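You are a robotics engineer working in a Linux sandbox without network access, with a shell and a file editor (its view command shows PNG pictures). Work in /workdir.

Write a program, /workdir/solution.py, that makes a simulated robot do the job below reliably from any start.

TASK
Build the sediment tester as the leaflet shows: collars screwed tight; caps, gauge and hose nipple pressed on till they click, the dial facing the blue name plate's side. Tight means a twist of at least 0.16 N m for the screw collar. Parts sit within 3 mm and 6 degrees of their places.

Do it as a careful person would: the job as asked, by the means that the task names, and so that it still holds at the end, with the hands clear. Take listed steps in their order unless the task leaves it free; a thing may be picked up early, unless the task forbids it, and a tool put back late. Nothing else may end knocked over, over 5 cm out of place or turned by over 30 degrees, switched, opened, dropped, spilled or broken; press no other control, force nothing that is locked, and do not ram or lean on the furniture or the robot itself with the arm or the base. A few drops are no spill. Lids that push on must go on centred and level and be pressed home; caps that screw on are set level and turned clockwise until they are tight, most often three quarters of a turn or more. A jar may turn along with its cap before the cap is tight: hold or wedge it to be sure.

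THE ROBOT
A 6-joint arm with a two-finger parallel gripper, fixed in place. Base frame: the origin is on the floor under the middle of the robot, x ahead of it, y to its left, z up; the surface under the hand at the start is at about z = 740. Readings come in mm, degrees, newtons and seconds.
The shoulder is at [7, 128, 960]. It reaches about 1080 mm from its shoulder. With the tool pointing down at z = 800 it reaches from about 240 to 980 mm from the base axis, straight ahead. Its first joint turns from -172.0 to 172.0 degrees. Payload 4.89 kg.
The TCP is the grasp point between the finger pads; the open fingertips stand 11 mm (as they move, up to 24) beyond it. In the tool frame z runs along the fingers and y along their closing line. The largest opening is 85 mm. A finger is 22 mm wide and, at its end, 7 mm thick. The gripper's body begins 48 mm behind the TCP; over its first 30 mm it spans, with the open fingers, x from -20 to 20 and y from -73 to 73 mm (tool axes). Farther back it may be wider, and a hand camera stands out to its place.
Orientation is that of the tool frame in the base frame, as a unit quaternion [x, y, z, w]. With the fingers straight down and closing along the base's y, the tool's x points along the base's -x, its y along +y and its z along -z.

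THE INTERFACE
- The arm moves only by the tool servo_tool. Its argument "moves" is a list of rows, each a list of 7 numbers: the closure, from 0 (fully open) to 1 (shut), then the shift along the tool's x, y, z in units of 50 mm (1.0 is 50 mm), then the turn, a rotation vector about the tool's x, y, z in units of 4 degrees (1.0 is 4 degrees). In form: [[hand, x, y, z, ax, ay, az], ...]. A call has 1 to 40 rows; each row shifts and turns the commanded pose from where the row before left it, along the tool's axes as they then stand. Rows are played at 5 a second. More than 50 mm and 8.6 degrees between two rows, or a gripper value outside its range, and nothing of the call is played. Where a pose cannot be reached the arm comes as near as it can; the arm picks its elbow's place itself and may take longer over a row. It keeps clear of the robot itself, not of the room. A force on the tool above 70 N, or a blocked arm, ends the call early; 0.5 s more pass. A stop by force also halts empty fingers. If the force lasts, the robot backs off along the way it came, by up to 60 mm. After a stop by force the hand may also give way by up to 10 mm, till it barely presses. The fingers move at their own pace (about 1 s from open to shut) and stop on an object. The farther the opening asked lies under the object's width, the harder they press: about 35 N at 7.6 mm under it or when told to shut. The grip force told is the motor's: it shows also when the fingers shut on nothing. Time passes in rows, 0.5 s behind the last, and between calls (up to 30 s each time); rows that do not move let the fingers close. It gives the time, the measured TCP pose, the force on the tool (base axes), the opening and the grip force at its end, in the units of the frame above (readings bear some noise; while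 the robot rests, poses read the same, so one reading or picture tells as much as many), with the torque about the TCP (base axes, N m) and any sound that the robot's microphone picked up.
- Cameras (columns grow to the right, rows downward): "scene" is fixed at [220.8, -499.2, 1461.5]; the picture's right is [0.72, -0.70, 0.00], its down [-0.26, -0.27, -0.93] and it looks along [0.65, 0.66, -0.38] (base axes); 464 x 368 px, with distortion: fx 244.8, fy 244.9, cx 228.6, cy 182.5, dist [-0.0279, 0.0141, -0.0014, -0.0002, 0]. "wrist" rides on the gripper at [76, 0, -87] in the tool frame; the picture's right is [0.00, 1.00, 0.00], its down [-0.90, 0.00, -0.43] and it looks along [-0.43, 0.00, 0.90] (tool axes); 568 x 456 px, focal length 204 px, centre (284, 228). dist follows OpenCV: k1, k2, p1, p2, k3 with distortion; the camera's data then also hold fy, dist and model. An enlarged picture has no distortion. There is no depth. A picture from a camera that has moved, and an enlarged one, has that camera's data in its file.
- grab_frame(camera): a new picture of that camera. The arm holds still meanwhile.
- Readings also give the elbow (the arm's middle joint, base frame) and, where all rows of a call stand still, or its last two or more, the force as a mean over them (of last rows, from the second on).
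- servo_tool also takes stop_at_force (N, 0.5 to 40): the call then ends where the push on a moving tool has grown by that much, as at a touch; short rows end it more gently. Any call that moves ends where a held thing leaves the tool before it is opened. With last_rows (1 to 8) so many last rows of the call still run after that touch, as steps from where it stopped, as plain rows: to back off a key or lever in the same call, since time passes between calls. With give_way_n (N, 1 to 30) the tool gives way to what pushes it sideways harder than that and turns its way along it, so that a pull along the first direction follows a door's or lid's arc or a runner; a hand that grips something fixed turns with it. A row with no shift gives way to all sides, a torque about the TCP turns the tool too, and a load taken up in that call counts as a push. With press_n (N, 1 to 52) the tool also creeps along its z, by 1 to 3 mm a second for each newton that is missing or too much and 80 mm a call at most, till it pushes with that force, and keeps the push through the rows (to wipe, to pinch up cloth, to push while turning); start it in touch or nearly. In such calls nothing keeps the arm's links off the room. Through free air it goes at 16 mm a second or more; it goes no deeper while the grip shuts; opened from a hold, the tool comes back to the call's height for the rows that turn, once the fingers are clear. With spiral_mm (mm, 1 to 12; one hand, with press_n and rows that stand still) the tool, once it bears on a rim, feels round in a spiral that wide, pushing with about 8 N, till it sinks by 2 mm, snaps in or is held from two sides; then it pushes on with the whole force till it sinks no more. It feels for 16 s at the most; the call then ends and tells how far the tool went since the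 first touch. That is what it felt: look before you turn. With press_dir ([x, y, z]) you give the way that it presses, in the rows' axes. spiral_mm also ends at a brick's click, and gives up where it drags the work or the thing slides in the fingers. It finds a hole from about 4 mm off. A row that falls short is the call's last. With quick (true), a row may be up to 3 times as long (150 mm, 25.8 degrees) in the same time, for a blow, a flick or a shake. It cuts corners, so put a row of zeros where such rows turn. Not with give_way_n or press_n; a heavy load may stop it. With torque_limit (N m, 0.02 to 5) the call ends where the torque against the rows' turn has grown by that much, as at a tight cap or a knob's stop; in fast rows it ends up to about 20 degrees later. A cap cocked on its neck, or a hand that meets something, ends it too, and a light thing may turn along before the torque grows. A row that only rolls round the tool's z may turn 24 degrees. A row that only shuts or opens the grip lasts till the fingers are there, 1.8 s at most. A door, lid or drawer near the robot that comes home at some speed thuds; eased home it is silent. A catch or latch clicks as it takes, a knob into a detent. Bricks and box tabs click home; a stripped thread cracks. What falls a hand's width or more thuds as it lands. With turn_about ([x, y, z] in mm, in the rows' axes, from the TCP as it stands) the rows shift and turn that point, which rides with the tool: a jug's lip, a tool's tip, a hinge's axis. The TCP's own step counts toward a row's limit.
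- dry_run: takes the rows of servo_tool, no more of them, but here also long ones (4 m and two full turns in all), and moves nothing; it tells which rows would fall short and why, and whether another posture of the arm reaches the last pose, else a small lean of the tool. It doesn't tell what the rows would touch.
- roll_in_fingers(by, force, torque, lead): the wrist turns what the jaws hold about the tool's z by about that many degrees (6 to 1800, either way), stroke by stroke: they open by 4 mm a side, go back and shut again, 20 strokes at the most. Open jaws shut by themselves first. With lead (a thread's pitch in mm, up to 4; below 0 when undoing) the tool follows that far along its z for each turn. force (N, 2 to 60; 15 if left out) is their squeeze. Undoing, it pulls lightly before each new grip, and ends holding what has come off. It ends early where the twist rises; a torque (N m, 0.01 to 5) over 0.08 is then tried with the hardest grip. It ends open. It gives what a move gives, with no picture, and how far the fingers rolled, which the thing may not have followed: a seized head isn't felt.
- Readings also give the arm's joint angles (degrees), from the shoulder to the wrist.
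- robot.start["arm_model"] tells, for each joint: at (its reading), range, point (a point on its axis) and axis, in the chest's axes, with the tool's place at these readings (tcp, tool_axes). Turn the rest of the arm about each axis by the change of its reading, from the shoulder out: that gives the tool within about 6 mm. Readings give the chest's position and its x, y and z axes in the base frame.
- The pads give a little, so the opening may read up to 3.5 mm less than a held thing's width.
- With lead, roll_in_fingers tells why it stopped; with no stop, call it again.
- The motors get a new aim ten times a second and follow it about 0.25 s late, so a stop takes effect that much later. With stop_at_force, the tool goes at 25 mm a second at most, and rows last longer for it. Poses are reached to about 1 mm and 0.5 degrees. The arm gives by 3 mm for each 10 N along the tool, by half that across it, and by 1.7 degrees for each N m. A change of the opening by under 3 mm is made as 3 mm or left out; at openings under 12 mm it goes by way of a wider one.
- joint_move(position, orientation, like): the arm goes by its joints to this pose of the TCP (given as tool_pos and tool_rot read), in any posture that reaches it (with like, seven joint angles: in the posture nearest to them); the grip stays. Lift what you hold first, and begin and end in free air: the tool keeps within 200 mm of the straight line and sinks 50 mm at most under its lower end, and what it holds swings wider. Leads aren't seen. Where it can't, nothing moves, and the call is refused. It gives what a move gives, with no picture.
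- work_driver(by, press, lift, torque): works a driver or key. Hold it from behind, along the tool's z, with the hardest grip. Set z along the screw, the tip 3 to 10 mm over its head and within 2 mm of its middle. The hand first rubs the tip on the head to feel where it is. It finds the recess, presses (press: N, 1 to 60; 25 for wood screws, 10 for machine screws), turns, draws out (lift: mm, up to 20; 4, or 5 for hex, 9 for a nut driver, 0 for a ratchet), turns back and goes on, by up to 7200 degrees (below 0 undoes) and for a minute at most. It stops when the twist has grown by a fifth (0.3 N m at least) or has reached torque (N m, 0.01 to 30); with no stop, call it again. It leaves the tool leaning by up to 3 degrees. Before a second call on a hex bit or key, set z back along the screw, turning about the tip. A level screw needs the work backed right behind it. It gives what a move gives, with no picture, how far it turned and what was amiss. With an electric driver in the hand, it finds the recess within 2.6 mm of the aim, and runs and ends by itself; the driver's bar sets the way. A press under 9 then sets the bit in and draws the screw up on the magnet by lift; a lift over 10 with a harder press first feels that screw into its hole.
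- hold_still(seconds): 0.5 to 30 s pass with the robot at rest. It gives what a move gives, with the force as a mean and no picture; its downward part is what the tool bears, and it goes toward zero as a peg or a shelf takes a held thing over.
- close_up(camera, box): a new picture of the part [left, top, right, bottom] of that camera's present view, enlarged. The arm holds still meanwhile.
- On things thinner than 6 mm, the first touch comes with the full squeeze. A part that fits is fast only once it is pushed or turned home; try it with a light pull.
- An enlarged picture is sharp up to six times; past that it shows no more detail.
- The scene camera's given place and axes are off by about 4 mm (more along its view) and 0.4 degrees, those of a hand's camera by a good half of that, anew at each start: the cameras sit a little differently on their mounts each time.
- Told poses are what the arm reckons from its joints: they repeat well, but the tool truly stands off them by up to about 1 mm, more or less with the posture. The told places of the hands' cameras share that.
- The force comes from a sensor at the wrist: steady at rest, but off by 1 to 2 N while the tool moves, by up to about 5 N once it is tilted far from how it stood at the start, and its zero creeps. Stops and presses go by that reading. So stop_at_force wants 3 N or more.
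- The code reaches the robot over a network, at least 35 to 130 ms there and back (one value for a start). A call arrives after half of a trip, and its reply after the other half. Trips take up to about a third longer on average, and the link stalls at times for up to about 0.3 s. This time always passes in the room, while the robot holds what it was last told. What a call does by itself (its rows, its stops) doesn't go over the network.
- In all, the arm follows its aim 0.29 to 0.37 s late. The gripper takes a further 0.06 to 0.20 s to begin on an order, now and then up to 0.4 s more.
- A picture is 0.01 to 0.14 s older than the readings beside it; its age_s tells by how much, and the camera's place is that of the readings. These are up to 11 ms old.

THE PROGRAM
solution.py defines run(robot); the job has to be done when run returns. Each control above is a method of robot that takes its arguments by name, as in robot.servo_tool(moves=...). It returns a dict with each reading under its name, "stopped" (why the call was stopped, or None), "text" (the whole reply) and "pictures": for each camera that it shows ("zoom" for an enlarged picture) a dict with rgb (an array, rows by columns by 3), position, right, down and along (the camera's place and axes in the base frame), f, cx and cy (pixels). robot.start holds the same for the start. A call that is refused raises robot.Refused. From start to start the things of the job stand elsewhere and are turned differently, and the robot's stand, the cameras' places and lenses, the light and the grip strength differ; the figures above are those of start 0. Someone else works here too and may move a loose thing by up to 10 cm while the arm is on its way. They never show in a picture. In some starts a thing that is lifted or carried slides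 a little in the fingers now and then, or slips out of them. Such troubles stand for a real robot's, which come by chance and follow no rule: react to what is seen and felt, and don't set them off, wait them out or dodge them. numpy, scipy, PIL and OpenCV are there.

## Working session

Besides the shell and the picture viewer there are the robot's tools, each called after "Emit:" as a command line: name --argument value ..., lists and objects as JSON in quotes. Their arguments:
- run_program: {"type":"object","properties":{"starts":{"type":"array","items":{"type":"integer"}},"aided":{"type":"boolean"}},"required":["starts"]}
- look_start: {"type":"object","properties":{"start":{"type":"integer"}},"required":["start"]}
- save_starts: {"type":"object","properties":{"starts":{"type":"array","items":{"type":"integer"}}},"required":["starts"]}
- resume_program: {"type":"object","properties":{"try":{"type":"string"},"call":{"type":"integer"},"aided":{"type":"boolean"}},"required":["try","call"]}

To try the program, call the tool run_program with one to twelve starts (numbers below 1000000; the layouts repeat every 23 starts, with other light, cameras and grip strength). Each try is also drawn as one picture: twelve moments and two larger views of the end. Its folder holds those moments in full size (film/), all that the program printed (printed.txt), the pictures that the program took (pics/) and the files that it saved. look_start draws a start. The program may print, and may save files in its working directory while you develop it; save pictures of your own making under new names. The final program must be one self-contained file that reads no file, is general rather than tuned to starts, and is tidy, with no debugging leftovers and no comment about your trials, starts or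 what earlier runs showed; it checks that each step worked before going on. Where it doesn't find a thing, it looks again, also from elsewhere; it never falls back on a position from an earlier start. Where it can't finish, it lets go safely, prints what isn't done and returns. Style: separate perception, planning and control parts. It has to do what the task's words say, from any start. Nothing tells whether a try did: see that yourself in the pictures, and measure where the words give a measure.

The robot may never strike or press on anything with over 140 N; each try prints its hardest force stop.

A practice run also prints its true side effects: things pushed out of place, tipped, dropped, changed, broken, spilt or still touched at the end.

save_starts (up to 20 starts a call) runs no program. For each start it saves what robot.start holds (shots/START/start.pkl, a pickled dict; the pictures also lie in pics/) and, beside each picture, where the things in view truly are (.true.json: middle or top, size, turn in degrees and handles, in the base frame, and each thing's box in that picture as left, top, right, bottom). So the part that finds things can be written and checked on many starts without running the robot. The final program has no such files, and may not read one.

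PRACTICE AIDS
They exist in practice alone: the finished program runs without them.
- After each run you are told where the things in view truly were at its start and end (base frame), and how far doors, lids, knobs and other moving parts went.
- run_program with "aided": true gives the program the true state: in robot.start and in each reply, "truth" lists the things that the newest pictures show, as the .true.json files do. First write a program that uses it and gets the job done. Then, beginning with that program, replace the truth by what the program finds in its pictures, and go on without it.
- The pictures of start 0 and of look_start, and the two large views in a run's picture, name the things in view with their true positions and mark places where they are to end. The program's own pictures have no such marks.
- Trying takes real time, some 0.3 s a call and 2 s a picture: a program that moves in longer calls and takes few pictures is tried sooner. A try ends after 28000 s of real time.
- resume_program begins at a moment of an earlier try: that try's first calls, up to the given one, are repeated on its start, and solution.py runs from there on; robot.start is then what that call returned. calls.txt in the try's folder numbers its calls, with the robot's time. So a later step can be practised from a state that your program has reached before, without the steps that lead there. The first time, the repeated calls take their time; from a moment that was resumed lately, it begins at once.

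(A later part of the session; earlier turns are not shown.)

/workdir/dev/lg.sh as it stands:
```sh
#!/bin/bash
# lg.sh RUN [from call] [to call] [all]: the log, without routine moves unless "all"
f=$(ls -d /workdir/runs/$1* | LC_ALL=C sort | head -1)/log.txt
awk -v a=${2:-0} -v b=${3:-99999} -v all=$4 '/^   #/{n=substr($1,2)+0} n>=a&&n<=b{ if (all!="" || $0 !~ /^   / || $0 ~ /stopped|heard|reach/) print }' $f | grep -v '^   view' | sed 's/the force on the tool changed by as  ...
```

```bash
cd /workdir && cat src/40_plan.py; sed -n '/^class Thing/,$p' src/10_models.py
```

```text
# =============================================================================
# Planning
# =============================================================================

class Linkage:
    """The arm's shape: a swivel, two long links in one plane and a wrist that is set off from that plane."""

    ROLL_LIMIT, LEAN_LIMIT = 168.0, 62.0

    def __init__(self, start):
        model = start["arm_model"]
        base, shoulder, _, elbow, knuckle, bend, flange = np.array(model["point"], float)
        side, bend_axis = np.array(model["axis"], float)[[1, 5]]
        wrist = bend + bend_axis * ((flange - bend) @ bend_axis)
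        self.base = base + start["chest position"]
        self.reach = norm(np.cross(elbow - shoulder, side)) + norm(np.cross(knuckle - elbow, side)) - 9
        self.offset, self.link, self.hand = (bend - base) @ side, norm(wrist - bend), norm(model["tcp"] - wrist)

    def posture(self, tools):
        """For tool poses: the last joint's roll, the span of the long links, and the middles of the wrist's housings."""
        x, z = tools[..., :3, 0], tools[..., :3, 2]
        wrist = tools[..., :3, 3] - self.hand * z
        dx, dy, _ = np.moveaxis(wrist - self.base, -1, 0)
        swivel = np.arctan2(dy, dx) - np.arcsin(self.offset / np.maximum(np.hypot(dx, dy), self.offset))
        side = np.stack([-np.sin(swivel), np.cos(swivel), 0 * swivel], -1)
        back = unit(np.cross(side, z))
        knuckle = wrist + self.link * back
        forearm_end = knuckle - self.offset * side
        roll = np.degrees(np.arctan2((np.cross(back, x) * z).sum(-1), (back * x).sum(-1)))
        return roll, np.linalg.norm(forearm_end - self.base, axis=-1), np.stack([knuckle, forearm_end], -2)

    def roll(self, tool):
        return float(self.posture(tool)[0])

    def rolled(self, tool, roll):
        """The tool, turned about its z till the last joint has this angle."""
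        return tool @ turn(Z, roll - self.roll(tool))

    def within_reach(self, tool):
        """The tool, drawn in toward the base as far as the arm needs."""
        for _ in range(4):
            excess = self.posture(tool)[1] - self.reach
            if excess > 0:
                tool = shifted(tool, 1.1 * excess * unit(flat(self.base - tool[:3, 3])))
        return tool

    def strain(self, tools):
        """How awkward tool poses are for the arm; infinite where it cannot take them."""
        roll, span, _ = self.posture(tools)
        lean = np.degrees(np.arccos(np.clip(-tools[..., 2, 2], -1, 1)))
        cost = (lean / 28) ** 2 + 0.5 * (roll / self.ROLL_LIMIT) ** 2 + (np.maximum(span - self.reach + 40, 0) / 28) ** 2
        able = (span < self.reach) & (span > 0.3 * self.reach) & (np.abs(roll) < self.ROLL_LIMIT) & (lean < self.LEAN_LIMIT)
        return np.where(able, cost, np.inf)


class Room:
    """What the hand has to keep clear of: the bench, the things on it, and whatever stands beyond them.

    Beyond the ground between the robot and what has been seen, the hand keeps inside a bowl that widens upward.
    """

    CELL, CELLS, FAR = 6.0, 440, 30.0
    BOWL_SLOPE, BOWL_DEPTH, HOUSING = 0.55, 290.0, 62.0

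    def __init__(self, linkage, scene, without=None):
        self.linkage, self.bench = linkage, scene.bench
        self.blocks = [block for thing in scene.things if thing is not without for block in thing.blocks]
        ground = np.zeros((self.CELLS, self.CELLS), np.uint8)
        patches = [(carry(thing.pose, thing.kind.model.skin), 15 if thing.kind in FIXTURES or thing.seat else 45)
                   for thing in scene.things]
        for points, margin in patches + [(point, 55) for point in scene.bare]:
            hull = cv2.convexHull(self.cells(np.vstack([points, linkage.base])))
            cv2.fillConvexPoly(ground, hull, 1)
            cv2.polylines(ground, [hull], True, 1, int(2 * margin / self.CELL))
        ground = cv2.morphologyEx(ground, cv2.MORPH_CLOSE, cv2.getStructuringElement(cv2.MORPH_ELLIPSE, (21, 21)))
        beyond = np.minimum(cv2.distanceTransform(1 - ground, cv2.DIST_L2, 5), self.CELLS) * self.CELL
        self.bowl = np.minimum(beyond / self.BOWL_SLOPE, self.BOWL_DEPTH) + scene.bench

    def cells(self, points):
        return np.clip(np.round(points[..., :2] / self.CELL) + self.CELLS // 2, 0, self.CELLS - 1).astype(np.int32)

    def gaps(self, points, floor, far):
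        """The least distance to a floor or a thing for each set of points (sets by points by 3), up to far."""
        gaps = np.minimum((points[..., 2] - floor).min(1), far)
        low, high = points.min((0, 1)), points.max((0, 1))
        for block in self.blocks:
            middle, size = block.pose[:3, 3], block.extent + far
            if (middle + size > low).all() and (middle - size < high).all():
                near = np.nonzero((np.abs(points - middle) < size).all(-1))
                np.minimum.at(gaps, near[0], block.distance(points[near]))
        return gaps

    def clearance(self, tools, opening, load=None, spacing=4.0):
        """The least distance to anything for each tool pose; load are the tool-frame points of what is held."""
        tools = np.asarray(tools)
        skin = hand_skin(int(round(opening)), spacing)
        skin = skin if load is None else np.vstack([skin, load])
        points = skin @ tools[:, :3, :3].transpose(0, 2, 1) + tools[:, None, :3, 3]
        cells = self.cells(points)
        housings = self.gaps(self.linkage.posture(tools)[2], self.bench, self.FAR + self.HOUSING) - self.HOUSING
        return np.minimum(self.gaps(points, self.bowl[cells[..., 1], cells[..., 0]], self.FAR), housings)

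    def route(self, start, goal, opening, load=None):
        """Poses that lead from start to goal, over whatever lies between."""
        linkage = self.linkage
        rolls = linkage.roll(start), linkage.roll(goal)
        count = int(max(norm(goal[:3, 3] - start[:3, 3]) / 40, abs(rolls[1] - rolls[0]) / 7.5,
                        norm(rotation_between(start, goal)) / 7.5)) + 1
        polar = np.array([(bearing(p), norm(p[:2]), p[2]) for p in (start[:3, 3] - linkage.base, goal[:3, 3] - linkage.base)])
        line = []
        for share in np.linspace(0, 1, count + 1):
            angle, radius, height = (1 - share, share) @ polar
            tool = with_axis(linkage.base + radius * heading(angle) + height * Z, (1 - share) * start[:3, 2] + share * goal[:3, 2])
            line.append(linkage.rolled(tool, np.interp(share, (0, 1), rolls)))
        ends = self.clearance([start, goal], opening, load, 8.0)
        best, best_slack = None, -np.inf
        for height in np.arange(min(start[2, 3], goal[2, 3]), self.bench + self.BOWL_DEPTH + 80, 20):
            raised = [linkage.within_reach(shifted(pose, max(height - pose[2, 3], 0) * Z)) for pose in line]
            path = [start] + raised + [goal]
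            checks = np.array([a + share * (b - a) for a, b in zip(path, path[1:])
                               for share in np.linspace(0, 1, int(norm(b[:3, 3] - a[:3, 3]) / 20) + 2)[1:]])
            wanted = np.full(len(checks), 22.0)
            for end, gap in zip((start, goal), ends):
                turned = np.linalg.norm(checks[:, :3, :3] - end[:3, :3], axis=(1, 2))
                away = np.linalg.norm(checks[:, :2, 3] - end[:2, 3], axis=1) + 50 * turned
                wanted = np.minimum(wanted, min(gap, 10) - 1 + 0.6 * away)
            slack = (self.clearance(checks, opening, load, 8.0) - wanted).min()
            if slack > best_slack:
                best, best_slack = path, slack
            if slack >= 0:
                break
        return [b for a, b in zip(best, best[1:]) if np.abs(b - a).max() > 1e-3] or [goal]

    def hidden(self, eyes, point):
        """For each eye, the share of a small level patch round the point that things hide from it."""
        patch = point + 14 * np.array([heading(a) for a in range(0, 360, 60)])
        lines = patch[:, None] + np.arange(20, 150, 8)[:, None] * unit(eyes[:, None] - patch)[:, :, None]
        return (self.gaps(np.concatenate(lines), self.bench, 1.0) < 0).reshape(len(eyes), -1).mean(1)

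    def viewpoint(self, tools, costs, point, near, besides=None):
        """Of the tool poses, the free one that sees a point best and is handiest coming from the pose near; or None.

        besides is an eye that has seen the point already, and is kept away from.
        """
        eyes, linkage = tools[:, :3, 3] + tools[:, :3, :3] @ EYE, self.linkage
        costs = costs + linkage.strain(tools) + np.abs(linkage.posture(tools)[0] - linkage.roll(near)) / 60
        costs += 12 * self.hidden(eyes, point)
        if besides is not None:
            costs += [max(35 - angle_between(eye - point, besides - point), 0) / 3 for eye in eyes]
        for index in np.argsort(costs):
            if np.isfinite(costs[index]) and self.clearance(tools[[index]], 85, spacing=8.0)[0] > 15:
                return tools[index]
        return None


class Holds:
    """The ways to hold a kind of part: its poses in the tool frame, with the grips and costs of these holds."""

    def __init__(self, kind):
        self.kind = kind
        self.grips, tools, costs = zip(*((grip, *tool) for grip in kind.grips for tool in grip.tools()))
        self.inverses, self.poses, self.costs = np.array(tools), np.linalg.inv(tools), np.array(costs)
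        if kind is GAUGE:
            # Only its stem shows how a gauge lies in the fingers, so holds that hide it from the camera cost more.
            eyes = self.inverses[:, :3, 3] + self.inverses[:, :3, :3] @ EYE
            self.costs += 2 * CASE.contains(np.linspace(-3 * Z, eyes, 50)).any(0)

    def fits_hand(self, index):
        """Whether the part stays off all but the finger pads."""
        skin = carry(self.inverses[index], hand_skin(int(round(self.grips[index].width)) + 3, 4.0))
        return all(block.distance(skin).min() > 0.3 for block in self.kind.blocks)


holds_of = functools.lru_cache(maxsize=None)(Holds)


class Places:
    """Poses in which a part may be left, with their costs. It comes down into them from rise mm above.

    seat is the seat that they lie at, if any; final tells whether the part is to stay there.
    """

    def __init__(self, poses, costs, rise, seat=None, final=False):
        self.poses, self.costs, self.rise, self.seat, self.final = np.array(poses), np.array(costs, float), rise, seat, final


class Stop:
    """A tool pose at which a part is taken or left, with the opening to use there and its cost."""

    def __init__(self, tool, opening, cost):
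        self.tool, self.opening, self.cost = tool, opening, cost


class Transfer:
    """A plan to move a thing: its pose in the tool frame, the grip, and the stops where it is taken and left."""

    def __init__(self, thing, places, held, grip, take, leave, cost):
        self.thing, self.places, self.held, self.grip = thing, places, held, grip
        self.take, self.leave, self.cost = take, leave, cost


STAND_OFF, LIFT, HOVER = 50.0, 25.0, 14.0


def backed(tool, distance=STAND_OFF):
    return tool @ frame((0, 0, -distance))


def stop_costs(linkage, tools, rise):
    """How awkward tool poses are, with the ways up and back from them; a camera below the hand sees badly."""
    strain = np.max([linkage.strain(poses) for poses in (tools, tools + frame(rise * Z) - np.eye(4), backed(tools))], 0)
    return strain + 4 * np.maximum(-tools[..., 2, 0], 0)


def best_stop(room, tools, costs, width, rise, ceiling):
    """The cheapest of the tool poses where the open hand can come and go and the shut one can rise."""
    order = [i for i in np.argsort(costs) if costs[i] < ceiling]
    best, tries = None, 6
    for index, rough in zip(order, room.clearance(tools[order], width + 4, spacing=12.0) if order else []):
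        tool = tools[index]
        if rough < 0.8 or costs[index] + 3 / min(rough, 10) >= ceiling or not tries:
            continue
        tries -= best is not None
        shut = room.clearance([shifted(tool, up * Z) for up in (0, rise / 3, 2 * rise / 3, rise)], width).min()
        for play in (14, 9, 5) if shut > 0.8 else ():
            gap = min(shut, room.clearance([backed(tool, back) for back in (0, 15, 32, STAND_OFF)], width + play).min())
            cost = costs[index] + 3 / min(gap, 10) + 5 / play if gap > 0.8 else np.inf
            if cost < ceiling:
                best, ceiling = Stop(tool, width + play, cost), cost
            if gap >= min(shut, 10):
                break
    return best


def plan_leave(room, held, width, places, ceiling=40.0):
    """The cheapest stop at which a part that is held so can be left in one of the places; or None."""
    tools = places.poses @ inverse(held)
    return best_stop(room, tools, stop_costs(room.linkage, tools, places.rise) + places.costs, width, places.rise, ceiling)


def plan_transfer(room, thing, places, tried, ceiling):
    """The cheapest way to bring a thing into one of the places, shunning tool poses that were tried; or None."""
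    holds, linkage = holds_of(thing.kind), room.linkage
    starts = thing.pose @ thing.kind.spins
    steep = -np.cos(np.radians(linkage.LEAN_LIMIT))
    usable = np.nonzero(((starts[:, 2, :3] @ holds.inverses[:, :3, 2].T).min(0) < steep)
                        & ((places.poses[:, 2, :3] @ holds.inverses[:, :3, 2].T).min(0) < steep))[0]
    takes = starts @ holds.inverses[usable, None]
    take_costs = stop_costs(linkage, takes, LIFT)
    for tool in tried:
        if norm(tool[:3, 3] - thing.middle) < 60:
            take_costs += 2 * (np.linalg.norm((takes - tool) * [20, 20, 20, 1], axis=(2, 3)) < 12)
    leave_costs = (stop_costs(linkage, places.poses @ holds.inverses[usable, None], places.rise) + places.costs).min(1)
    least = 3 / 10 + 5 / 14
    bounds = holds.costs[usable] + take_costs.min(1) + leave_costs + 2 * least
    best, tries = None, 12
    for i in np.argsort(bounds):
        index, width = usable[i], holds.grips[usable[i]].width
        if bounds[i] >= ceiling - 0.3 or not tries:
            break
        left = ceiling - holds.costs[index]
        take = best_stop(room, takes[i], take_costs[i], width, LIFT, left - leave_costs[i] - least)
        if take and holds.fits_hand(index):
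            tries -= best is not None
            leave = plan_leave(room, holds.poses[index], width, places, left - take.cost)
            if leave:
                ceiling = holds.costs[index] + take.cost + leave.cost
                best = Transfer(thing, places, holds.poses[index], holds.grips[index], take, leave, ceiling)
    return best


class Planner:
    """Chooses the next move toward filling a seat."""

    EASY, HARD = 13.0, 26.0

    def __init__(self, scene, linkage):
        self.scene, self.linkage, self.tried = scene, linkage, []

    def room(self, without=None):
        return Room(self.linkage, self.scene, without)

    @staticmethod
    def seat_places(seat):
        """The seat itself; a gauge may go in somewhat askew, as it is turned true before it is pressed home."""
        angles = np.array([0, -10, 10, -20, 20]) if seat.kind is GAUGE else np.arange(0, 360, 15)
        costs = np.abs(angles) / 10 * (seat.kind is GAUGE)
        return Places([seat.release @ turn(Z, angle) for angle in angles], costs, seat.fitting.clear + HOVER, seat, True)

    @staticmethod
    def holder_places(holder):
        angles = np.arange(0, 360, 15)
        return Places([holder.pose @ turn(Z, angle) for angle in angles], 0 * angles, holder.fitting.clear + HOVER, holder)

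    def bench_places(self, thing, most_tilt):
        """Free spots of the bench, with the part as upright as it will lie and its head toward the robot."""
        scene, base = self.scene, self.linkage.base
        rests = [rest for rest in thing.kind.rests if angle_between(rest[:3, 2], Z) < most_tilt]
        others = [block for other in scene.things if other is not thing for block in other.blocks]
        spots = np.array([(x, y, scene.bench) for x, y, _ in scene.bare]).reshape(-1, 3)
        gaps = np.min([block.distance(spots + 10 * Z) for block in others], 0)
        costs = (np.linalg.norm(spots - thing.middle, axis=1) / 200 + np.abs(np.linalg.norm(spots - base, axis=1) - 650) / 100
                 + 150 / np.clip(gaps, 1, 150))
        chosen = []
        for i in np.argsort(costs):
            if len(chosen) < 3 and gaps[i] > 60 and norm(spots[i] - thing.middle) > 30 and all(norm(spots[i] - spots[j]) > 70 for j in chosen):
                chosen.append(i)
        poses, pose_costs = [], []
        for i, rest, yaw in itertools.product(chosen, rests, range(0, 360, 20)):
            pose = turn(Z, yaw) @ rest
            pose = shifted(pose, spots[i] - flat(carry(pose, thing.kind.model.middle)))
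            cost = costs[i] - costs[chosen[0]] + angle_between(pose[:3, 2], Z) / 30 + 2 * pose[:3, 2] @ unit(flat(spots[i] - base))
            poses += list(pose @ thing.kind.spins[::2])
            pose_costs += [cost + 2] * len(thing.kind.spins[::2])
        return Places(poses, pose_costs, LIFT) if poses else None

    def options(self, seat, thing):
        """The places that a part may be brought to, best first, each with the most that the move may cost."""
        yield self.seat_places(seat), self.EASY + seat.tries
        for holder in self.scene.holders(seat.kind)[::(-1) ** seat.tries]:
            yield thing.tilt > 30 and self.holder_places(holder), self.HARD
        yield self.seat_places(seat), self.HARD
        yield self.bench_places(thing, thing.tilt - 30), self.HARD
        yield self.bench_places(thing, thing.tilt + 30), self.HARD

    def next_transfer(self, seat):
        """A move of a loose part into the seat, or else to where it can be taken better; or None."""
        loose = sorted(self.scene.loose(seat.kind), key=lambda thing: norm(thing.middle - seat.pose[:3, 3]))
        for stage in zip(*(self.options(seat, thing) for thing in loose)):
            for thing, (places, ceiling) in zip(loose, stage):
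                transfer = places and plan_transfer(self.room(thing), thing, places, self.tried, ceiling)
                if transfer:
                    return transfer
        return None
class Thing:
    """Something on the bench, where it was last seen. seat is the place in the tester that it has taken.

    A propped part does not lie in one of its kind's rests; a trusted one has been found twice at the same place.
    """

    def __init__(self, kind, pose, propped=False):
        self.kind, self.pose, self.seat = kind, pose, None
        self.propped, self.trusted = propped, False

    @property
    def middle(self):
        return carry(self.pose, self.kind.model.middle)

    @property
    def top(self):
        return carry(self.pose, self.kind.top * Z)

    @property
    def tilt(self):
        return angle_between(self.pose[:3, 2], Z)

    @property
    def blocks(self):
        return [block.moved(self.pose) for block in self.kind.blocks]


class Fitting:
    """How a kind of part goes in. It sits on a base, at a height over that one's origin.

    Measured up from there: where it clears the base and where the close fit begins.
    """

    def __init__(self, base, height, clear, entry):
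        self.base, self.height, self.clear, self.entry = base, height, clear, entry


# In the leaflet's order. A pad is let go where the fingertips meet the support's rim; a collar, on top of its thread.
FITTINGS = {SUPPORT: Fitting(BOSS, 0, 14, 14), PAD: Fitting(SUPPORT, 8.9, 1, 1), FUNNEL: Fitting(SUPPORT, 5.3, 5.5, 5.5),
            COLLAR: Fitting(FUNNEL, -7.3, 82.5, 58), CAP: Fitting(FUNNEL, 66.7, 8.3, 8.3),
            GAUGE: Fitting(PORT, 0, 11, 11), NIPPLE: Fitting(PORT, 0, 11, 11)}
STEMMED, PUSH_FITS, PAD_DROP = (SUPPORT, GAUGE, NIPPLE), (CAP, GAUGE, NIPPLE), 6.5


class Seat:
    """A place for one part. stack holds, by kind, the station, port or hole and what has been put on it."""

    def __init__(self, kind, stack):
        self.kind, self.stack, self.fitting = kind, stack, Fitting(HOLE, 0, 11, 11) if HOLE in stack else FITTINGS[kind]
        self.done, self.tries = False, 0

    @property
    def part(self):
        return self.stack.get(self.kind)

    @property
    def site(self):
        return next(iter(self.stack.values()))

    @property
    def base(self):
        return self.stack[self.fitting.base]

    @property
    def pose(self):
        return placed(self.site.pose, self.base.top + (self.fitting.height - self.base.kind.top) * Z)

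    @property
    def release(self):
        """The pose in which the part is let go."""
        return shifted(self.pose, PAD_DROP * (self.kind is PAD) * Z)

    @property
    def is_ready(self):
        return self.part is None and self.fitting.base in self.stack

    def holds(self, thing):
        """Whether a part sits in this seat well enough to be fastened there."""
        axis = (self.site if self.kind is COLLAR else self).pose[:2, 3]
        return (thing.kind is self.kind and norm(thing.pose[:2, 3] - axis) < 3 and thing.tilt < 6
                and abs(thing.pose[2, 3] - self.pose[2, 3]) < 4 + 4 * (self.kind is COLLAR)
                and (self.kind.is_round or angle_between(thing.pose[:3, 0], self.pose[:3, 0]) < 32))

    def fill(self, thing):
        self.stack[self.kind], thing.seat = thing, self

    def vacate(self):
        self.stack.pop(self.kind).seat, self.done = None, False


def seats_on(manifold):
    """All seats in the order in which they are filled."""
    stations = [{BOSS: Thing(BOSS, manifold.pose @ pose)} for pose in STATIONS]
    ports = {kind: [{PORT: Thing(PORT, manifold.pose @ pose)}] for kind, pose in PORTS.items()}
    return [Seat(kind, stack) for kind in FITTINGS for stack in ports.get(kind, stations)]
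```

```bash
cd /workdir && grep -n "SEAT\|FORCED\|PRINT" runs/046_start22/log.txt | tail -22 | cut -c1-100; n=$(grep -B1 "FORCED" runs/046_start22/log.txt | grep '#' | tail -1); echo $n
```

```text
135:SEAT 0 pad support try 1 call 76 14:25:07 cpu 66
161:SEAT 1 pad support try 1 call 93 14:25:39 cpu 69
194:SEAT 2 pad support try 1 call 117 14:26:26 cpu 71
227:SEAT 3 cotton pad try 1 call 141 14:27:14 cpu 75
240:FORCED DROP
241:PRINT cotton pad: it is not in the fingers
245:SEAT 3 cotton pad try 2 call 153 14:27:33 cpu 76
289:SEAT 4 cotton pad try 1 call 183 14:28:24 cpu 81
324:SEAT 5 cotton pad try 1 call 209 14:28:59 cpu 83
351:SEAT 6 filter funnel try 1 call 227 14:29:35 cpu 85
380:SEAT 7 filter funnel try 1 call 247 14:30:10 cpu 86
413:SEAT 8 filter funnel try 1 call 270 14:30:58 cpu 89
426:FORCED DROP
427:PRINT filter funnel: it is not in the fingers
431:SEAT 8 filter funnel try 2 call 282 14:31:24 cpu 90
594:PRINT filter funnel: cannot find one
596:SEAT 8 filter funnel try 8 call 370 14:35:03 cpu 136
724:PRINT filter funnel: cannot find one
726:SEAT 8 filter funnel try 14 call 441 14:37:33 cpu 171
854:PRINT filter funnel: cannot find one
860:PRINT Not fitted: filter funnel, screw collar, screw collar, screw collar, dust cap, dust cap, d
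861:PRINT views 217 real 1260 cpu 204
#280 t473 [753.5 189.4 909.4] F [-0.4 -0.2 -0.7] Tw -0.02 w 18.8 0.2
```

```bash
cd /workdir && W=200 dev/lg.sh 046_start22 279 370 | grep -v "^IDENT.* P \[" | cut -c1-130 | head -80; grep -i "board\|manifold" runs/046_start22/log.txt | head -4 | cut -c1-120
```

```text
FORCED DROP
PRINT filter funnel: it is not in the fingers
LOSE filter funnel [750.8 189.1 882.2] tilt 0 dir 173
SEAT 8 filter funnel try 2 call 282 14:31:24 cpu 90
IDENT v92 [750. 188.] 0s
FIX v93 manifold manifold [695.6 259.7 783.8] tilt 0 dir -52 0.78
SEARCH v93 [694. 260.] ['funnel']
IDENT v94 [758. 561.] 0.12 filter funnel [759.9 546.5 759.4] tilt 96 dir -30 1s
SEARCH v95 [749. 190.] ['funnel']
SEARCH v96 [692. 254.] ['funnel']
SEARCH v97 [703. 264.] ['funnel']
SEARCH v98 [878. 189.] ['funnel']
SEARCH v99 [683. 302.] ['funnel']
SEARCH v100 [683. 77.] ['funnel']
FIX v101 pad board pad board [440.2 442. 749.8] tilt 0 dir 44 0.54
SEARCH v101 [438. 442.] ['funnel']
FIX v102 funnel board funnel board [898.1 -0.2 749.8] tilt 0 dir 135 0.68
MOVED funnel board [4.34 4.63 -0.05] [0. -0. -0.07]
SEARCH v102 [891. -4.] ['funnel']
IDENT v103 [1002. -298.] 0.34 filter funnel [991.9 -276.6 759.3] tilt 92 dir 116 | 0.18 filter funnel [997.2 -281.8 759.4] tilt 94
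CROSS v103 v104 1 0.28 filter funnel [992.4 -277.6 758.8] tilt 90 dir 116
IDENT v104 [991. -276.] 0.21 filter funnel [991.3 -279.7 759.4] tilt 94 dir -72 | 0.11 filter funnel [981.8 -261.5 759.1] tilt 96 
CROSS v104 v103 0 
FIX v105 manifold manifold [696.3 260. 783.8] tilt 0 dir -52 0.73
SEARCH v105 [696. 261.] ['funnel']
SEARCH v106 [693. 253.] ['funnel']
SEARCH v107 [702. 263.] ['funnel']
SEARCH v108 [547. 546.] ['funnel']
SEARCH v109 [335. 550.] ['funnel']
SEARCH v110 [332. 338.] ['funnel']
SEARCH v111 [545. 336.] ['funnel']
SEARCH v112 [791. 106.] ['funnel']
SEARCH v113 [789. -105.] ['funnel']
IDENT v114 [986. -253.] 0.11 filter funnel [989.3 -258.4 777.3] tilt 180 dir -67 | 0.10 filter funnel [982.8 -264.4 759.4] tilt 94
SEARCH v115 [995. -104.] ['funnel']
IDENT v116 [1002. -297.] 0.33 filter funnel [991.9 -276.1 759.1] tilt 92 dir 116 | 0.10 filter funnel [998.6 -279. 759.4] tilt 94 
CROSS v116 v117 1 
IDENT v117 [991. -276.] 0.32 filter funnel [990.4 -277.2 758.4] tilt 89 dir 117 | 0.12 filter funnel [982. -261.5 759.1] tilt 96 d
CROSS v117 v116 1 
SEARCH v118 [995. 106.] ['funnel']
SEARCH v119 [786. 142.] ['funnel']
SEARCH v120 [811. 352.] ['funnel']
IDENT v121 [721. 535.] 0.12 filter funnel [705.8 500.6 777.3] tilt 180 dir -149 1s
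IDENT v122 [788. 543.] 0s
SEARCH v123 [601. 377.] ['funnel']
IDENT v124 [815. 547.] 1s
SEARCH v125 [577. 168.] ['funnel']
SEARCH v126 [639. 634.] ['funnel']
IDENT v127 [791. 447.] 1s
SEARCH v128 [245. 642.] ['funnel']
SEARCH v129 [239. 248.] ['funnel']
SEARCH v130 [634. 242.] ['funnel']
SEARCH v131 [697. 198.] ['funnel']
SEARCH v132 [698. -197.] ['funnel']
IDENT v133 [995. -287.] 0.39 filter funnel [990.7 -278.1 759.2] tilt 91 dir 116 | 0.16 filter funnel [994.9 -280.9 759.5] tilt 95 
CROSS v133 v134 1 0.19 filter funnel [991.5 -278.3 758.5] tilt 91 dir 115
IDENT v134 [991. -278.] 0.27 filter funnel [991.3 -274.7 758.7] tilt 91 dir 116 | 0.17 filter funnel [993.7 -278.9 759.5] tilt 95 
CROSS v134 v133 1 
SEARCH v135 [867. 41.] ['funnel']
SEARCH v136 [908. 429.] ['funnel']
IDENT v137 [732. 508.] 1s
IDENT v138 [696. 542.] 1s
SEARCH v139 [520. 479.] ['funnel']
SEARCH v140 [473. 88.] ['funnel']
PRINT filter funnel: cannot find one
SEAT 8 filter funnel try 8 call 370 14:35:03 cpu 136
FIX v1 pad board pad board [870.8  22.4 750. ] tilt 0 dir 135 0.38
FIX v1 funnel board funnel board [894.5  -3.6 750. ] tilt 0 dir 135 0.65
FIX v1 manifold manifold [1013.8  -12.6  784. ] tilt 0 dir 45 0.36
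FIX v2 pad board pad board [884.3   7.5 750. ] tilt 0 dir 135 0.37
```

View /workdir/runs/046_start22/film/11_0s.png

```text
The path /workdir/runs/046_start22/film/11_0s.png does not exist. Please provide a valid path.
```

```bash
cd /workdir && cat dev/idv.py | head -40; python3 dev/idv.py 046_start22:103,104,116,117,133,134 cols=3 size=400
```

```text
"""idv.py RUN:ids ... : crops with the fitted models drawn"""
import sys; sys.path.insert(0,'/workdir/dev')
from off import *
K={k.name:k for k in PARTS+FIXTURES+(BOSS,PORT,PEDESTAL,HOLE)}
def recs(run,i):
    out=[]
    try:
        with open(rundir(run)+'/v/%03d.rec'%i,'rb') as f:
            while True: out.append(pickle.load(f))
    except (EOFError,FileNotFoundError): return out
if __name__=='__main__':
    ims=[]; o=dict(x.split('=') for x in sys.argv[1:] if '=' in x); size=int(o.get('size',300))
    for a in [x for x in sys.argv[1:] if '=' not in x]:
        run,ids=a.split(':')
        for i in map(int,ids.split(',')):
            v=rv(run,i); R={r['kind']:r for r in recs(run,i) if r['kind']}
            im=draw(v,[] if 'raw' in o else [(K[k].model,r['pose']) for k,r in R.items()],sc=size/456)
            w=im.shape[1]; im=im[:,(w-size)//2:(w+size)//2].copy() if 'wide' not in o else im
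            cv2.putText(im,'%d '%i+' '.join('%s %.2f'%(k[-6:],r['merit']) for k,r in R.items()),(3,13),0,.45,(0,255,255)); ims.append(im)
    sheet(ims,int(o.get('cols',min(len(ims),4))))
```

View /tmp/m.png

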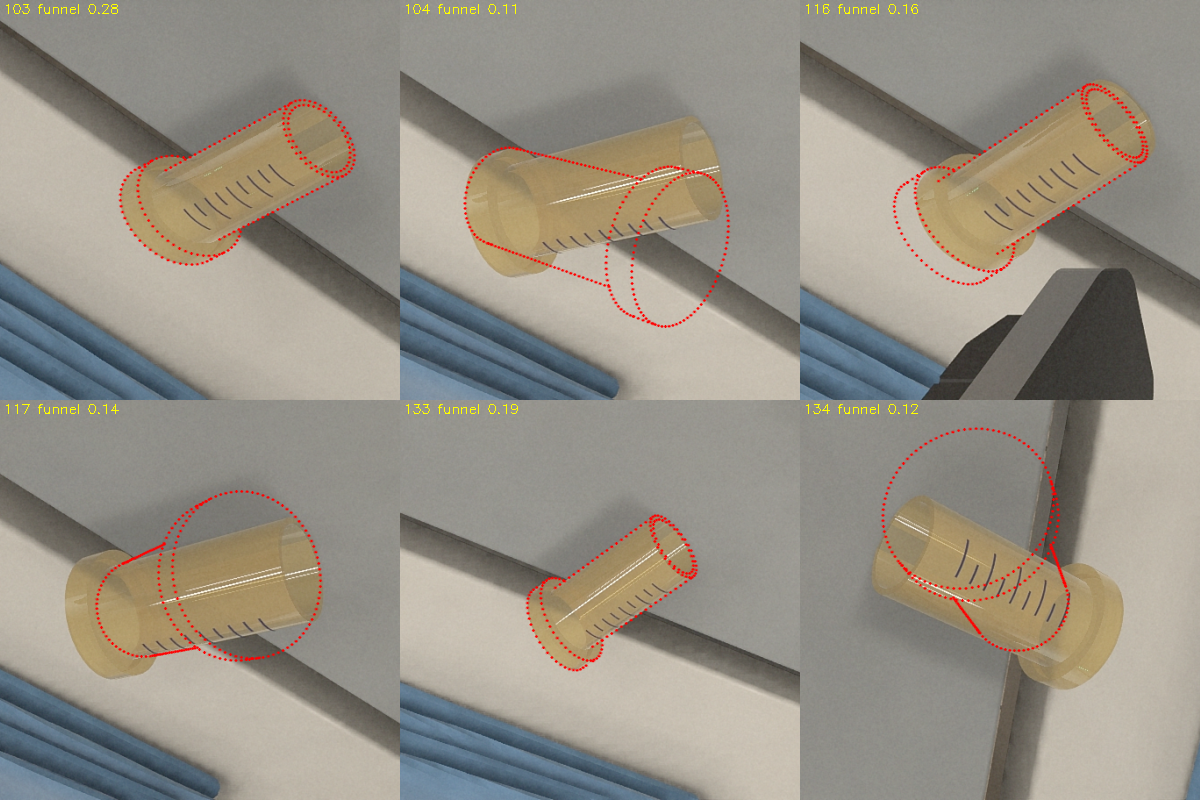

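```bash
cd /workdir && for r in 13 15; do grep -n "SEAT 1[56]\|FORCED\|PRINT" runs/046_start$r/log.txt | tail -22 | cut -c1-100; done
```

```text
354:PRINT filter funnel: it is no longer where it was
723:SEAT 15 vacuum gauge try 1 call 503 14:45:48 cpu 110
745:SEAT 15 vacuum gauge try 2 call 518 14:46:20 cpu 112
754:PRINT vacuum gauge: it is no longer where it was
756:SEAT 15 vacuum gauge try 3 call 523 14:46:31 cpu 113
780:FORCED DROP
781:PRINT vacuum gauge: it is not in the fingers
785:SEAT 15 vacuum gauge try 4 call 540 14:47:18 cpu 125
826:PRINT vacuum gauge: none lies where it can be taken
829:SEAT 15 vacuum gauge try 5 call 557 14:48:47 cpu 169
1335:PRINT vacuum gauge: none lies where it can be taken
1337:SEAT 15 vacuum gauge try 6 call 757 15:04:54 cpu 657
1378:PRINT vacuum gauge: none lies where it can be taken
1380:SEAT 15 vacuum gauge try 7 call 773 15:06:06 cpu 697
1882:PRINT vacuum gauge: cannot find one
1884:SEAT 15 vacuum gauge try 13 call 973 15:21:20 cpu 1191
2296:PRINT vacuum gauge: cannot find one
2302:PRINT Not fitted: vacuum gauge, hose nipple.
2303:PRINT views 600 real 4517 cpu 1613
214:FORCED DROP
215:PRINT cotton pad: it is not in the fingers
273:FORCED DROP
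274:PRINT cotton pad: it is not in the fingers
821:SEAT 15 vacuum gauge try 1 call 582 14:52:09 cpu 113
834:FORCED DROP
835:PRINT vacuum gauge: it is not in the fingers
839:SEAT 15 vacuum gauge try 2 call 594 14:52:35 cpu 115
939:PRINT vacuum gauge: it does not go down into its place
947:SEAT 15 vacuum gauge try 3 call 670 14:55:09 cpu 134
971:PRINT vacuum gauge: it is not in the fingers
975:SEAT 15 vacuum gauge try 4 call 686 14:56:01 cpu 145
1455:PRINT vacuum gauge: cannot find one
1457:SEAT 15 vacuum gauge try 10 call 877 15:11:56 cpu 642
1854:PRINT vacuum gauge: cannot find one
1856:SEAT 15 vacuum gauge try 16 call 1035 15:25:07 cpu 1070
2251:PRINT vacuum gauge: cannot find one
2257:PRINT Not fitted: vacuum gauge, hose nipple.
2258:PRINT views 555 real 4820 cpu 1491
```

```bash
cd /workdir && W=220 dev/lg.sh 046_start13 535 575 | cut -c1-190 | head -75
```

```text
FORCED DROP
PRINT vacuum gauge: it is not in the fingers
LOSE vacuum gauge [840.3 195.1 964.5] tilt 1 dir 151
SEAT 15 vacuum gauge try 4 call 540 14:47:18 cpu 125
IDENT v132 [840. 195.] 0.10 vacuum gauge [849.4 225.5 748.9] tilt 90 dir 169 2s
IDENT v132 P [840. 195.] 0.19 P vacuum gauge [856.1 218.3 799.1] tilt 169 dir 119 | 0.17 P vacuum gauge [865.7 224.8 756.2] tilt 39 dir 151 3s
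FIX v133 funnel board funnel board [942.6 110.7 750.] tilt 0 dir 123 0.77
SEARCH v133 [937. 113.] [' gauge']
IDENT v134 [852. 227.] 0.12 vacuum gauge [850.7 227.1 749.] tilt 91 dir 161 1s
IDENT v134 P [852. 227.] 0.53 P vacuum gauge [852.1 229.8 758.7] tilt 97 dir 155 | 0.15 P vacuum gauge [853.5 216.4 797.8] tilt 154 dir 126 3s
CROSS v134 v135 1 0.29 P vacuum gauge [851.8 228.6 762.3] tilt 101 dir 155
IDENT v135 [852. 230.] 1s
IDENT v135 P [852. 230.] 0.37 P vacuum gauge [851.7 227.9 760.3] tilt 96 dir 154 | 0.14 P vacuum gauge [851.6 235.4 775.2] tilt 13 dir 94 3s
CROSS v135 v134 1 0.29 P vacuum gauge [851.8 228.6 762.3] tilt 101 dir 155
SEARCH v136 [838. 196.] [' gauge']
IDENT v137 [853. 365.] 1s
IDENT v137 P [853. 365.] 0.18 P vacuum gauge [869.8 366.2 781.8] tilt 68 dir 27 | 0.16 P vacuum gauge [841.8 369.4 775.4] tilt 34 dir 151 2s
IDENT v138 [902. -28.] 2s
IDENT v138 P [902. -28.] 0.12 P vacuum gauge [904. -6.2 775.4] tilt 12 dir 106 1s
IDENT v139 [956. 256.] 2s
IDENT v139 P [956. 256.] 0.10 P vacuum gauge [932.1 245.4 775.4] tilt 7 dir 118 3s
IDENT v140 [849. 227.] 1s
IDENT v140 P [849. 227.] 0.48 P vacuum gauge [852. 229.1 758.9] tilt 95 dir 155 | 0.17 P vacuum gauge [844.3 226.4 783.5] tilt 88 dir 159 3s
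CROSS v140 v141 1 0.38 P vacuum gauge [851.7 228.7 760.8] tilt 98 dir 155
IDENT v141 [850. 229.] 1s
IDENT v141 P [850. 229.] 0.46 P vacuum gauge [852. 228.5 760.6] tilt 98 dir 155 | 0.30 P vacuum gauge [851.3 237.6 756.5] tilt 71 dir -162 3s
CROSS v141 v140 2 0.38 P vacuum gauge [851.7 228.7 760.8] tilt 98 dir 155
PLAN 6.3s NONE
LOSE vacuum gauge [851.7 228.7 760.8] tilt 98 dir 155
PRINT vacuum gauge: none lies where it can be taken
SEAT 15 vacuum gauge try 5 call 557 14:48:47 cpu 169
IDENT v142 [852. 229.] 1s
IDENT v142 P [852. 229.] 0.16 P vacuum gauge [851.8 225.6 779.1] tilt 52 dir 150 | 0.15 P vacuum gauge [857.1 221.9 799.3] tilt 172 dir 131 3s
FIX v143 funnel board funnel board [942.6 110.5 750.] tilt 0 dir 123 0.76
SEARCH v143 [937. 113.] [' gauge']
IDENT v144 [1007. -148.] 1s
IDENT v144 P [1007. -148.] 2s
IDENT v145 [1106. -48.] 1s
IDENT v145 P [1106. -48.] 2s
IDENT v146 [1263. 103.] 0s
IDENT v146 P [1263. 103.] 2s
IDENT v147 [853. 226.] 0.12 vacuum gauge [850.8 227.1 749.] tilt 90 dir 161 1s
IDENT v147 P [853. 226.] 0.51 P vacuum gauge [852.2 229.7 758.4] tilt 96 dir 155 | 0.18 P vacuum gauge [853.5 215.9 795.5] tilt 144 dir 141 3s
CROSS v147 v148 1 0.29 P vacuum gauge [852.1 229. 760.6] tilt 95 dir 155
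IDENT v148 [852. 230.] 1s
IDENT v148 P [852. 230.] 0.37 P vacuum gauge [851.6 227.7 760.1] tilt 95 dir 154 | 0.14 P vacuum gauge [839.5 243.1 770.1] tilt 4 dir -21 3s
CROSS v148 v147 1 0.29 P vacuum gauge [852.1 229. 760.6] tilt 95 dir 155
SEARCH v149 [849. 229.] [' gauge']
IDENT v150 [966. 447.] 1s
IDENT v150 P [966. 447.] 2s
IDENT v151 [819. 96.] 3s
IDENT v151 P [819. 96.] 0.18 P vacuum gauge [810.6 73.8 778.7] tilt 53 dir 50 | 0.12 P vacuum gauge [802.9 79. 775.5] tilt 11 dir 40 3s
IDENT v152 [841. 434.] 1s
IDENT v152 P [841. 434.] 0.18 P vacuum gauge [845.6 411.2 774.3] tilt 85 dir 126 | 0.17 P vacuum gauge [853.7 410.9 759.2] tilt 52 dir 143 2s
IDENT v153 [1146. 306.] 1s
IDENT v153 P [1146. 306.] 2s
SEARCH v154 [972. 227.] [' gauge']
IDENT v155 [950. 434.] 0s
IDENT v155 P [950. 434.] 3s
IDENT v156 [818. 197.] 1s
IDENT v156 P [818. 197.] 0.20 P vacuum gauge [849.4 223.4 781.8] tilt 60 dir 152 | 0.12 P vacuum gauge [842.2 226. 785.1] tilt 89 dir 165 3s
IDENT v157 [1064. 131.] 2s
IDENT v157 P [1064. 131.] 2s
IDENT v158 [1143. 419.] 1s
IDENT v158 P [1143. 419.] 2s
```

```bash
cd /workdir && python3 dev/idv.py 046_start13:132,134,135,140,141,142 cols=3 size=400; W=220 dev/lg.sh 046_start15 664 712 | cut -c1-190 | head -60
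```

```text
PRINT vacuum gauge: it does not go down into its place
 #668 t1253 [778.2 -117.6 770.6] F [0. 0.5 -2.] Tw 0.03 w 39.8 31.4 stopped in row 24: FORCE
LOSE vacuum gauge [763.7 -108.4 749.] tilt 88 dir -31
SEAT 15 vacuum gauge try 3 call 670 14:55:09 cpu 134
IDENT v147 [764. -108.] 0.54 vacuum gauge [763.7 -108.2 749.4] tilt 89 dir -31 1s
IDENT v147 P [764. -108.] 0.57 P vacuum gauge [763.3 -107.8 751.8] tilt 92 dir -31 | 0.25 P vacuum gauge [761.6 -108.8 752.9] tilt 82 dir -23 3s
CROSS v147 v148 2 0.53 vacuum gauge [763.4 -108.2 750.] tilt 91 dir -31 | 0.23 P vacuum gauge [765. -109. 749.7] tilt 93 dir -31
IDENT v148 [752. -105.] 0.54 vacuum gauge [764.2 -108.5 749.3] tilt 90 dir -31 1s
IDENT v148 P [752. -105.] 0.38 P vacuum gauge [763.2 -108.5 751.] tilt 94 dir -30 2s
CROSS v148 v147 2 0.38 vacuum gauge [765. -108.8 748.6] tilt 90 dir -31 | 0.23 P vacuum gauge [765. -109. 749.7] tilt 93 dir -31
PLAN 0.9s vacuum gauge [763.4 -108.2 750.] tilt 91 dir -31 hole [-22. 8. 33.] [0.8 -0.3 -0.5] | lean 31 roll -161 open 54 c 5.1 | lean 61 roll -162 open 54 c 5.9
STAND v149 hole [942. -135.06 760.27] d [-0.49 1.16 0.02] axis [-0.1 0.] yaw -42.7 m 0.55
SIGHT v150 vacuum gauge [763.3 -107.9 749.6] tilt 90 dir -31 d [-0.07 0.26 -0.52] rot 0.5 m 0.53
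 #684 t1299 [873.1 -124.6 852.4] F [-1.2 0.8 0.7] Tw 0.06 w 26.5 0.1 stopped in row 15: the held thing left the tool
PRINT vacuum gauge: it is not in the fingers
LOSE vacuum gauge [881.5 -125.9 830.1] tilt 28 dir -30
SEAT 15 vacuum gauge try 4 call 686 14:56:01 cpu 145
IDENT v151 [882. -126.] 2s
IDENT v151 P [882. -126.] 0.10 P vacuum gauge [870.3 -112.7 756.1] tilt 32 dir 115 3s
FIX v152 funnel board funnel board [961.4 -55.2 750.2] tilt 0 dir 137 0.69
SEARCH v152 [954. -56.] [' gauge']
IDENT v153 [931. -255.] 1s
IDENT v153 P [931. -255.] 0.17 P vacuum gauge [913.8 -243.4 777.3] tilt 167 dir -83 | 0.17 P vacuum gauge [936.8 -258.6 756.2] tilt 37 dir -170 3s
IDENT v154 [813. -136.] 1s
IDENT v154 P [813. -136.] 0.34 P vacuum gauge [821.3 -115.2 757.] tilt 97 dir -56 | 0.33 P vacuum gauge [824.6 -113.4 753.9] tilt 103 dir -51 3s
CROSS v154 v155 3 
IDENT v155 [817. -115.] 1s
IDENT v155 P [817. -115.] 0.59 P vacuum gauge [823.6 -115.1 750.] tilt 91 dir -55 3s
CROSS v155 v154 1 
SEARCH v156 [879. -126.] [' gauge']
IDENT v157 [1042. -332.] 1s
IDENT v157 P [1042. -332.] 3s
IDENT v158 [1161. -215.] 1s
IDENT v158 P [1161. -215.] 0.15 P vacuum gauge [1143.1 -250.3 770.7] tilt 130 dir 151 | 0.13 P vacuum gauge [1126.5 -244.4 789.5] tilt 127 dir 141 3s
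IDENT v159 [848. -111.] 1s
IDENT v159 P [848. -111.] 0.39 P vacuum gauge [823.4 -114.8 746.8] tilt 83 dir -58 | 0.31 P vacuum gauge [823.4 -114.6 756.2] tilt 81 dir -57 3s
CROSS v159 v160 2 
IDENT v160 [806. -117.] 1s
IDENT v160 P [806. -117.] 0.59 P vacuum gauge [823.5 -115.2 750.] tilt 91 dir -55 | 0.15 P vacuum gauge [798.4 -107.4 771.3] tilt 120 dir 13 3s
CROSS v160 v159 1 
SEARCH v161 [1003. -124.] [' gauge']
IDENT v162 [1022. -350.] 1s
IDENT v162 P [1022. -350.] 3s
IDENT v163 [1195. -297.] 1s
IDENT v163 P [1195. -297.] 2s
IDENT v164 [1131. -249.] 1s
IDENT v164 P [1131. -249.] 0.18 P vacuum gauge [1113.6 -283.2 766.1] tilt 93 dir 140 | 0.17 P vacuum gauge [1109.3 -284.7 771.4] tilt 121 dir 147 2s
IDENT v165 [931. -254.] 1s
IDENT v165 P [931. -254.] 0.15 P vacuum gauge [927.2 -244.9 766.] tilt 46 dir 34 | 0.14 P vacuum gauge [930.2 -235.7 774.2] tilt 4 dir -7 3s
SEARCH v166 [813. -13.] [' gauge']
IDENT v167 [803. -56.] 0.12 vacuum gauge [825.2 -55.8 769.1] tilt 89 dir 94 2s
IDENT v167 P [803. -56.] 0.19 P vacuum gauge [815.2 -52. 775.5] tilt 4 dir -43 | 0.17 P vacuum gauge [820.9 -32.6 756.] tilt 34 dir -147 3s
IDENT v168 [1076. -147.] 2s
IDENT v168 P [1076. -147.] 0.14 P vacuum gauge [1068.6 -174.7 769.5] tilt 117 dir 136 2s
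IDENT v169 [811. -130.] 1s
IDENT v169 P [811. -130.] 0.41 P vacuum gauge [822.7 -113.8 754.5] tilt 101 dir -57 | 0.37 P vacuum gauge [823.5 -113.7 752.4] tilt 62 dir -55 2s
```

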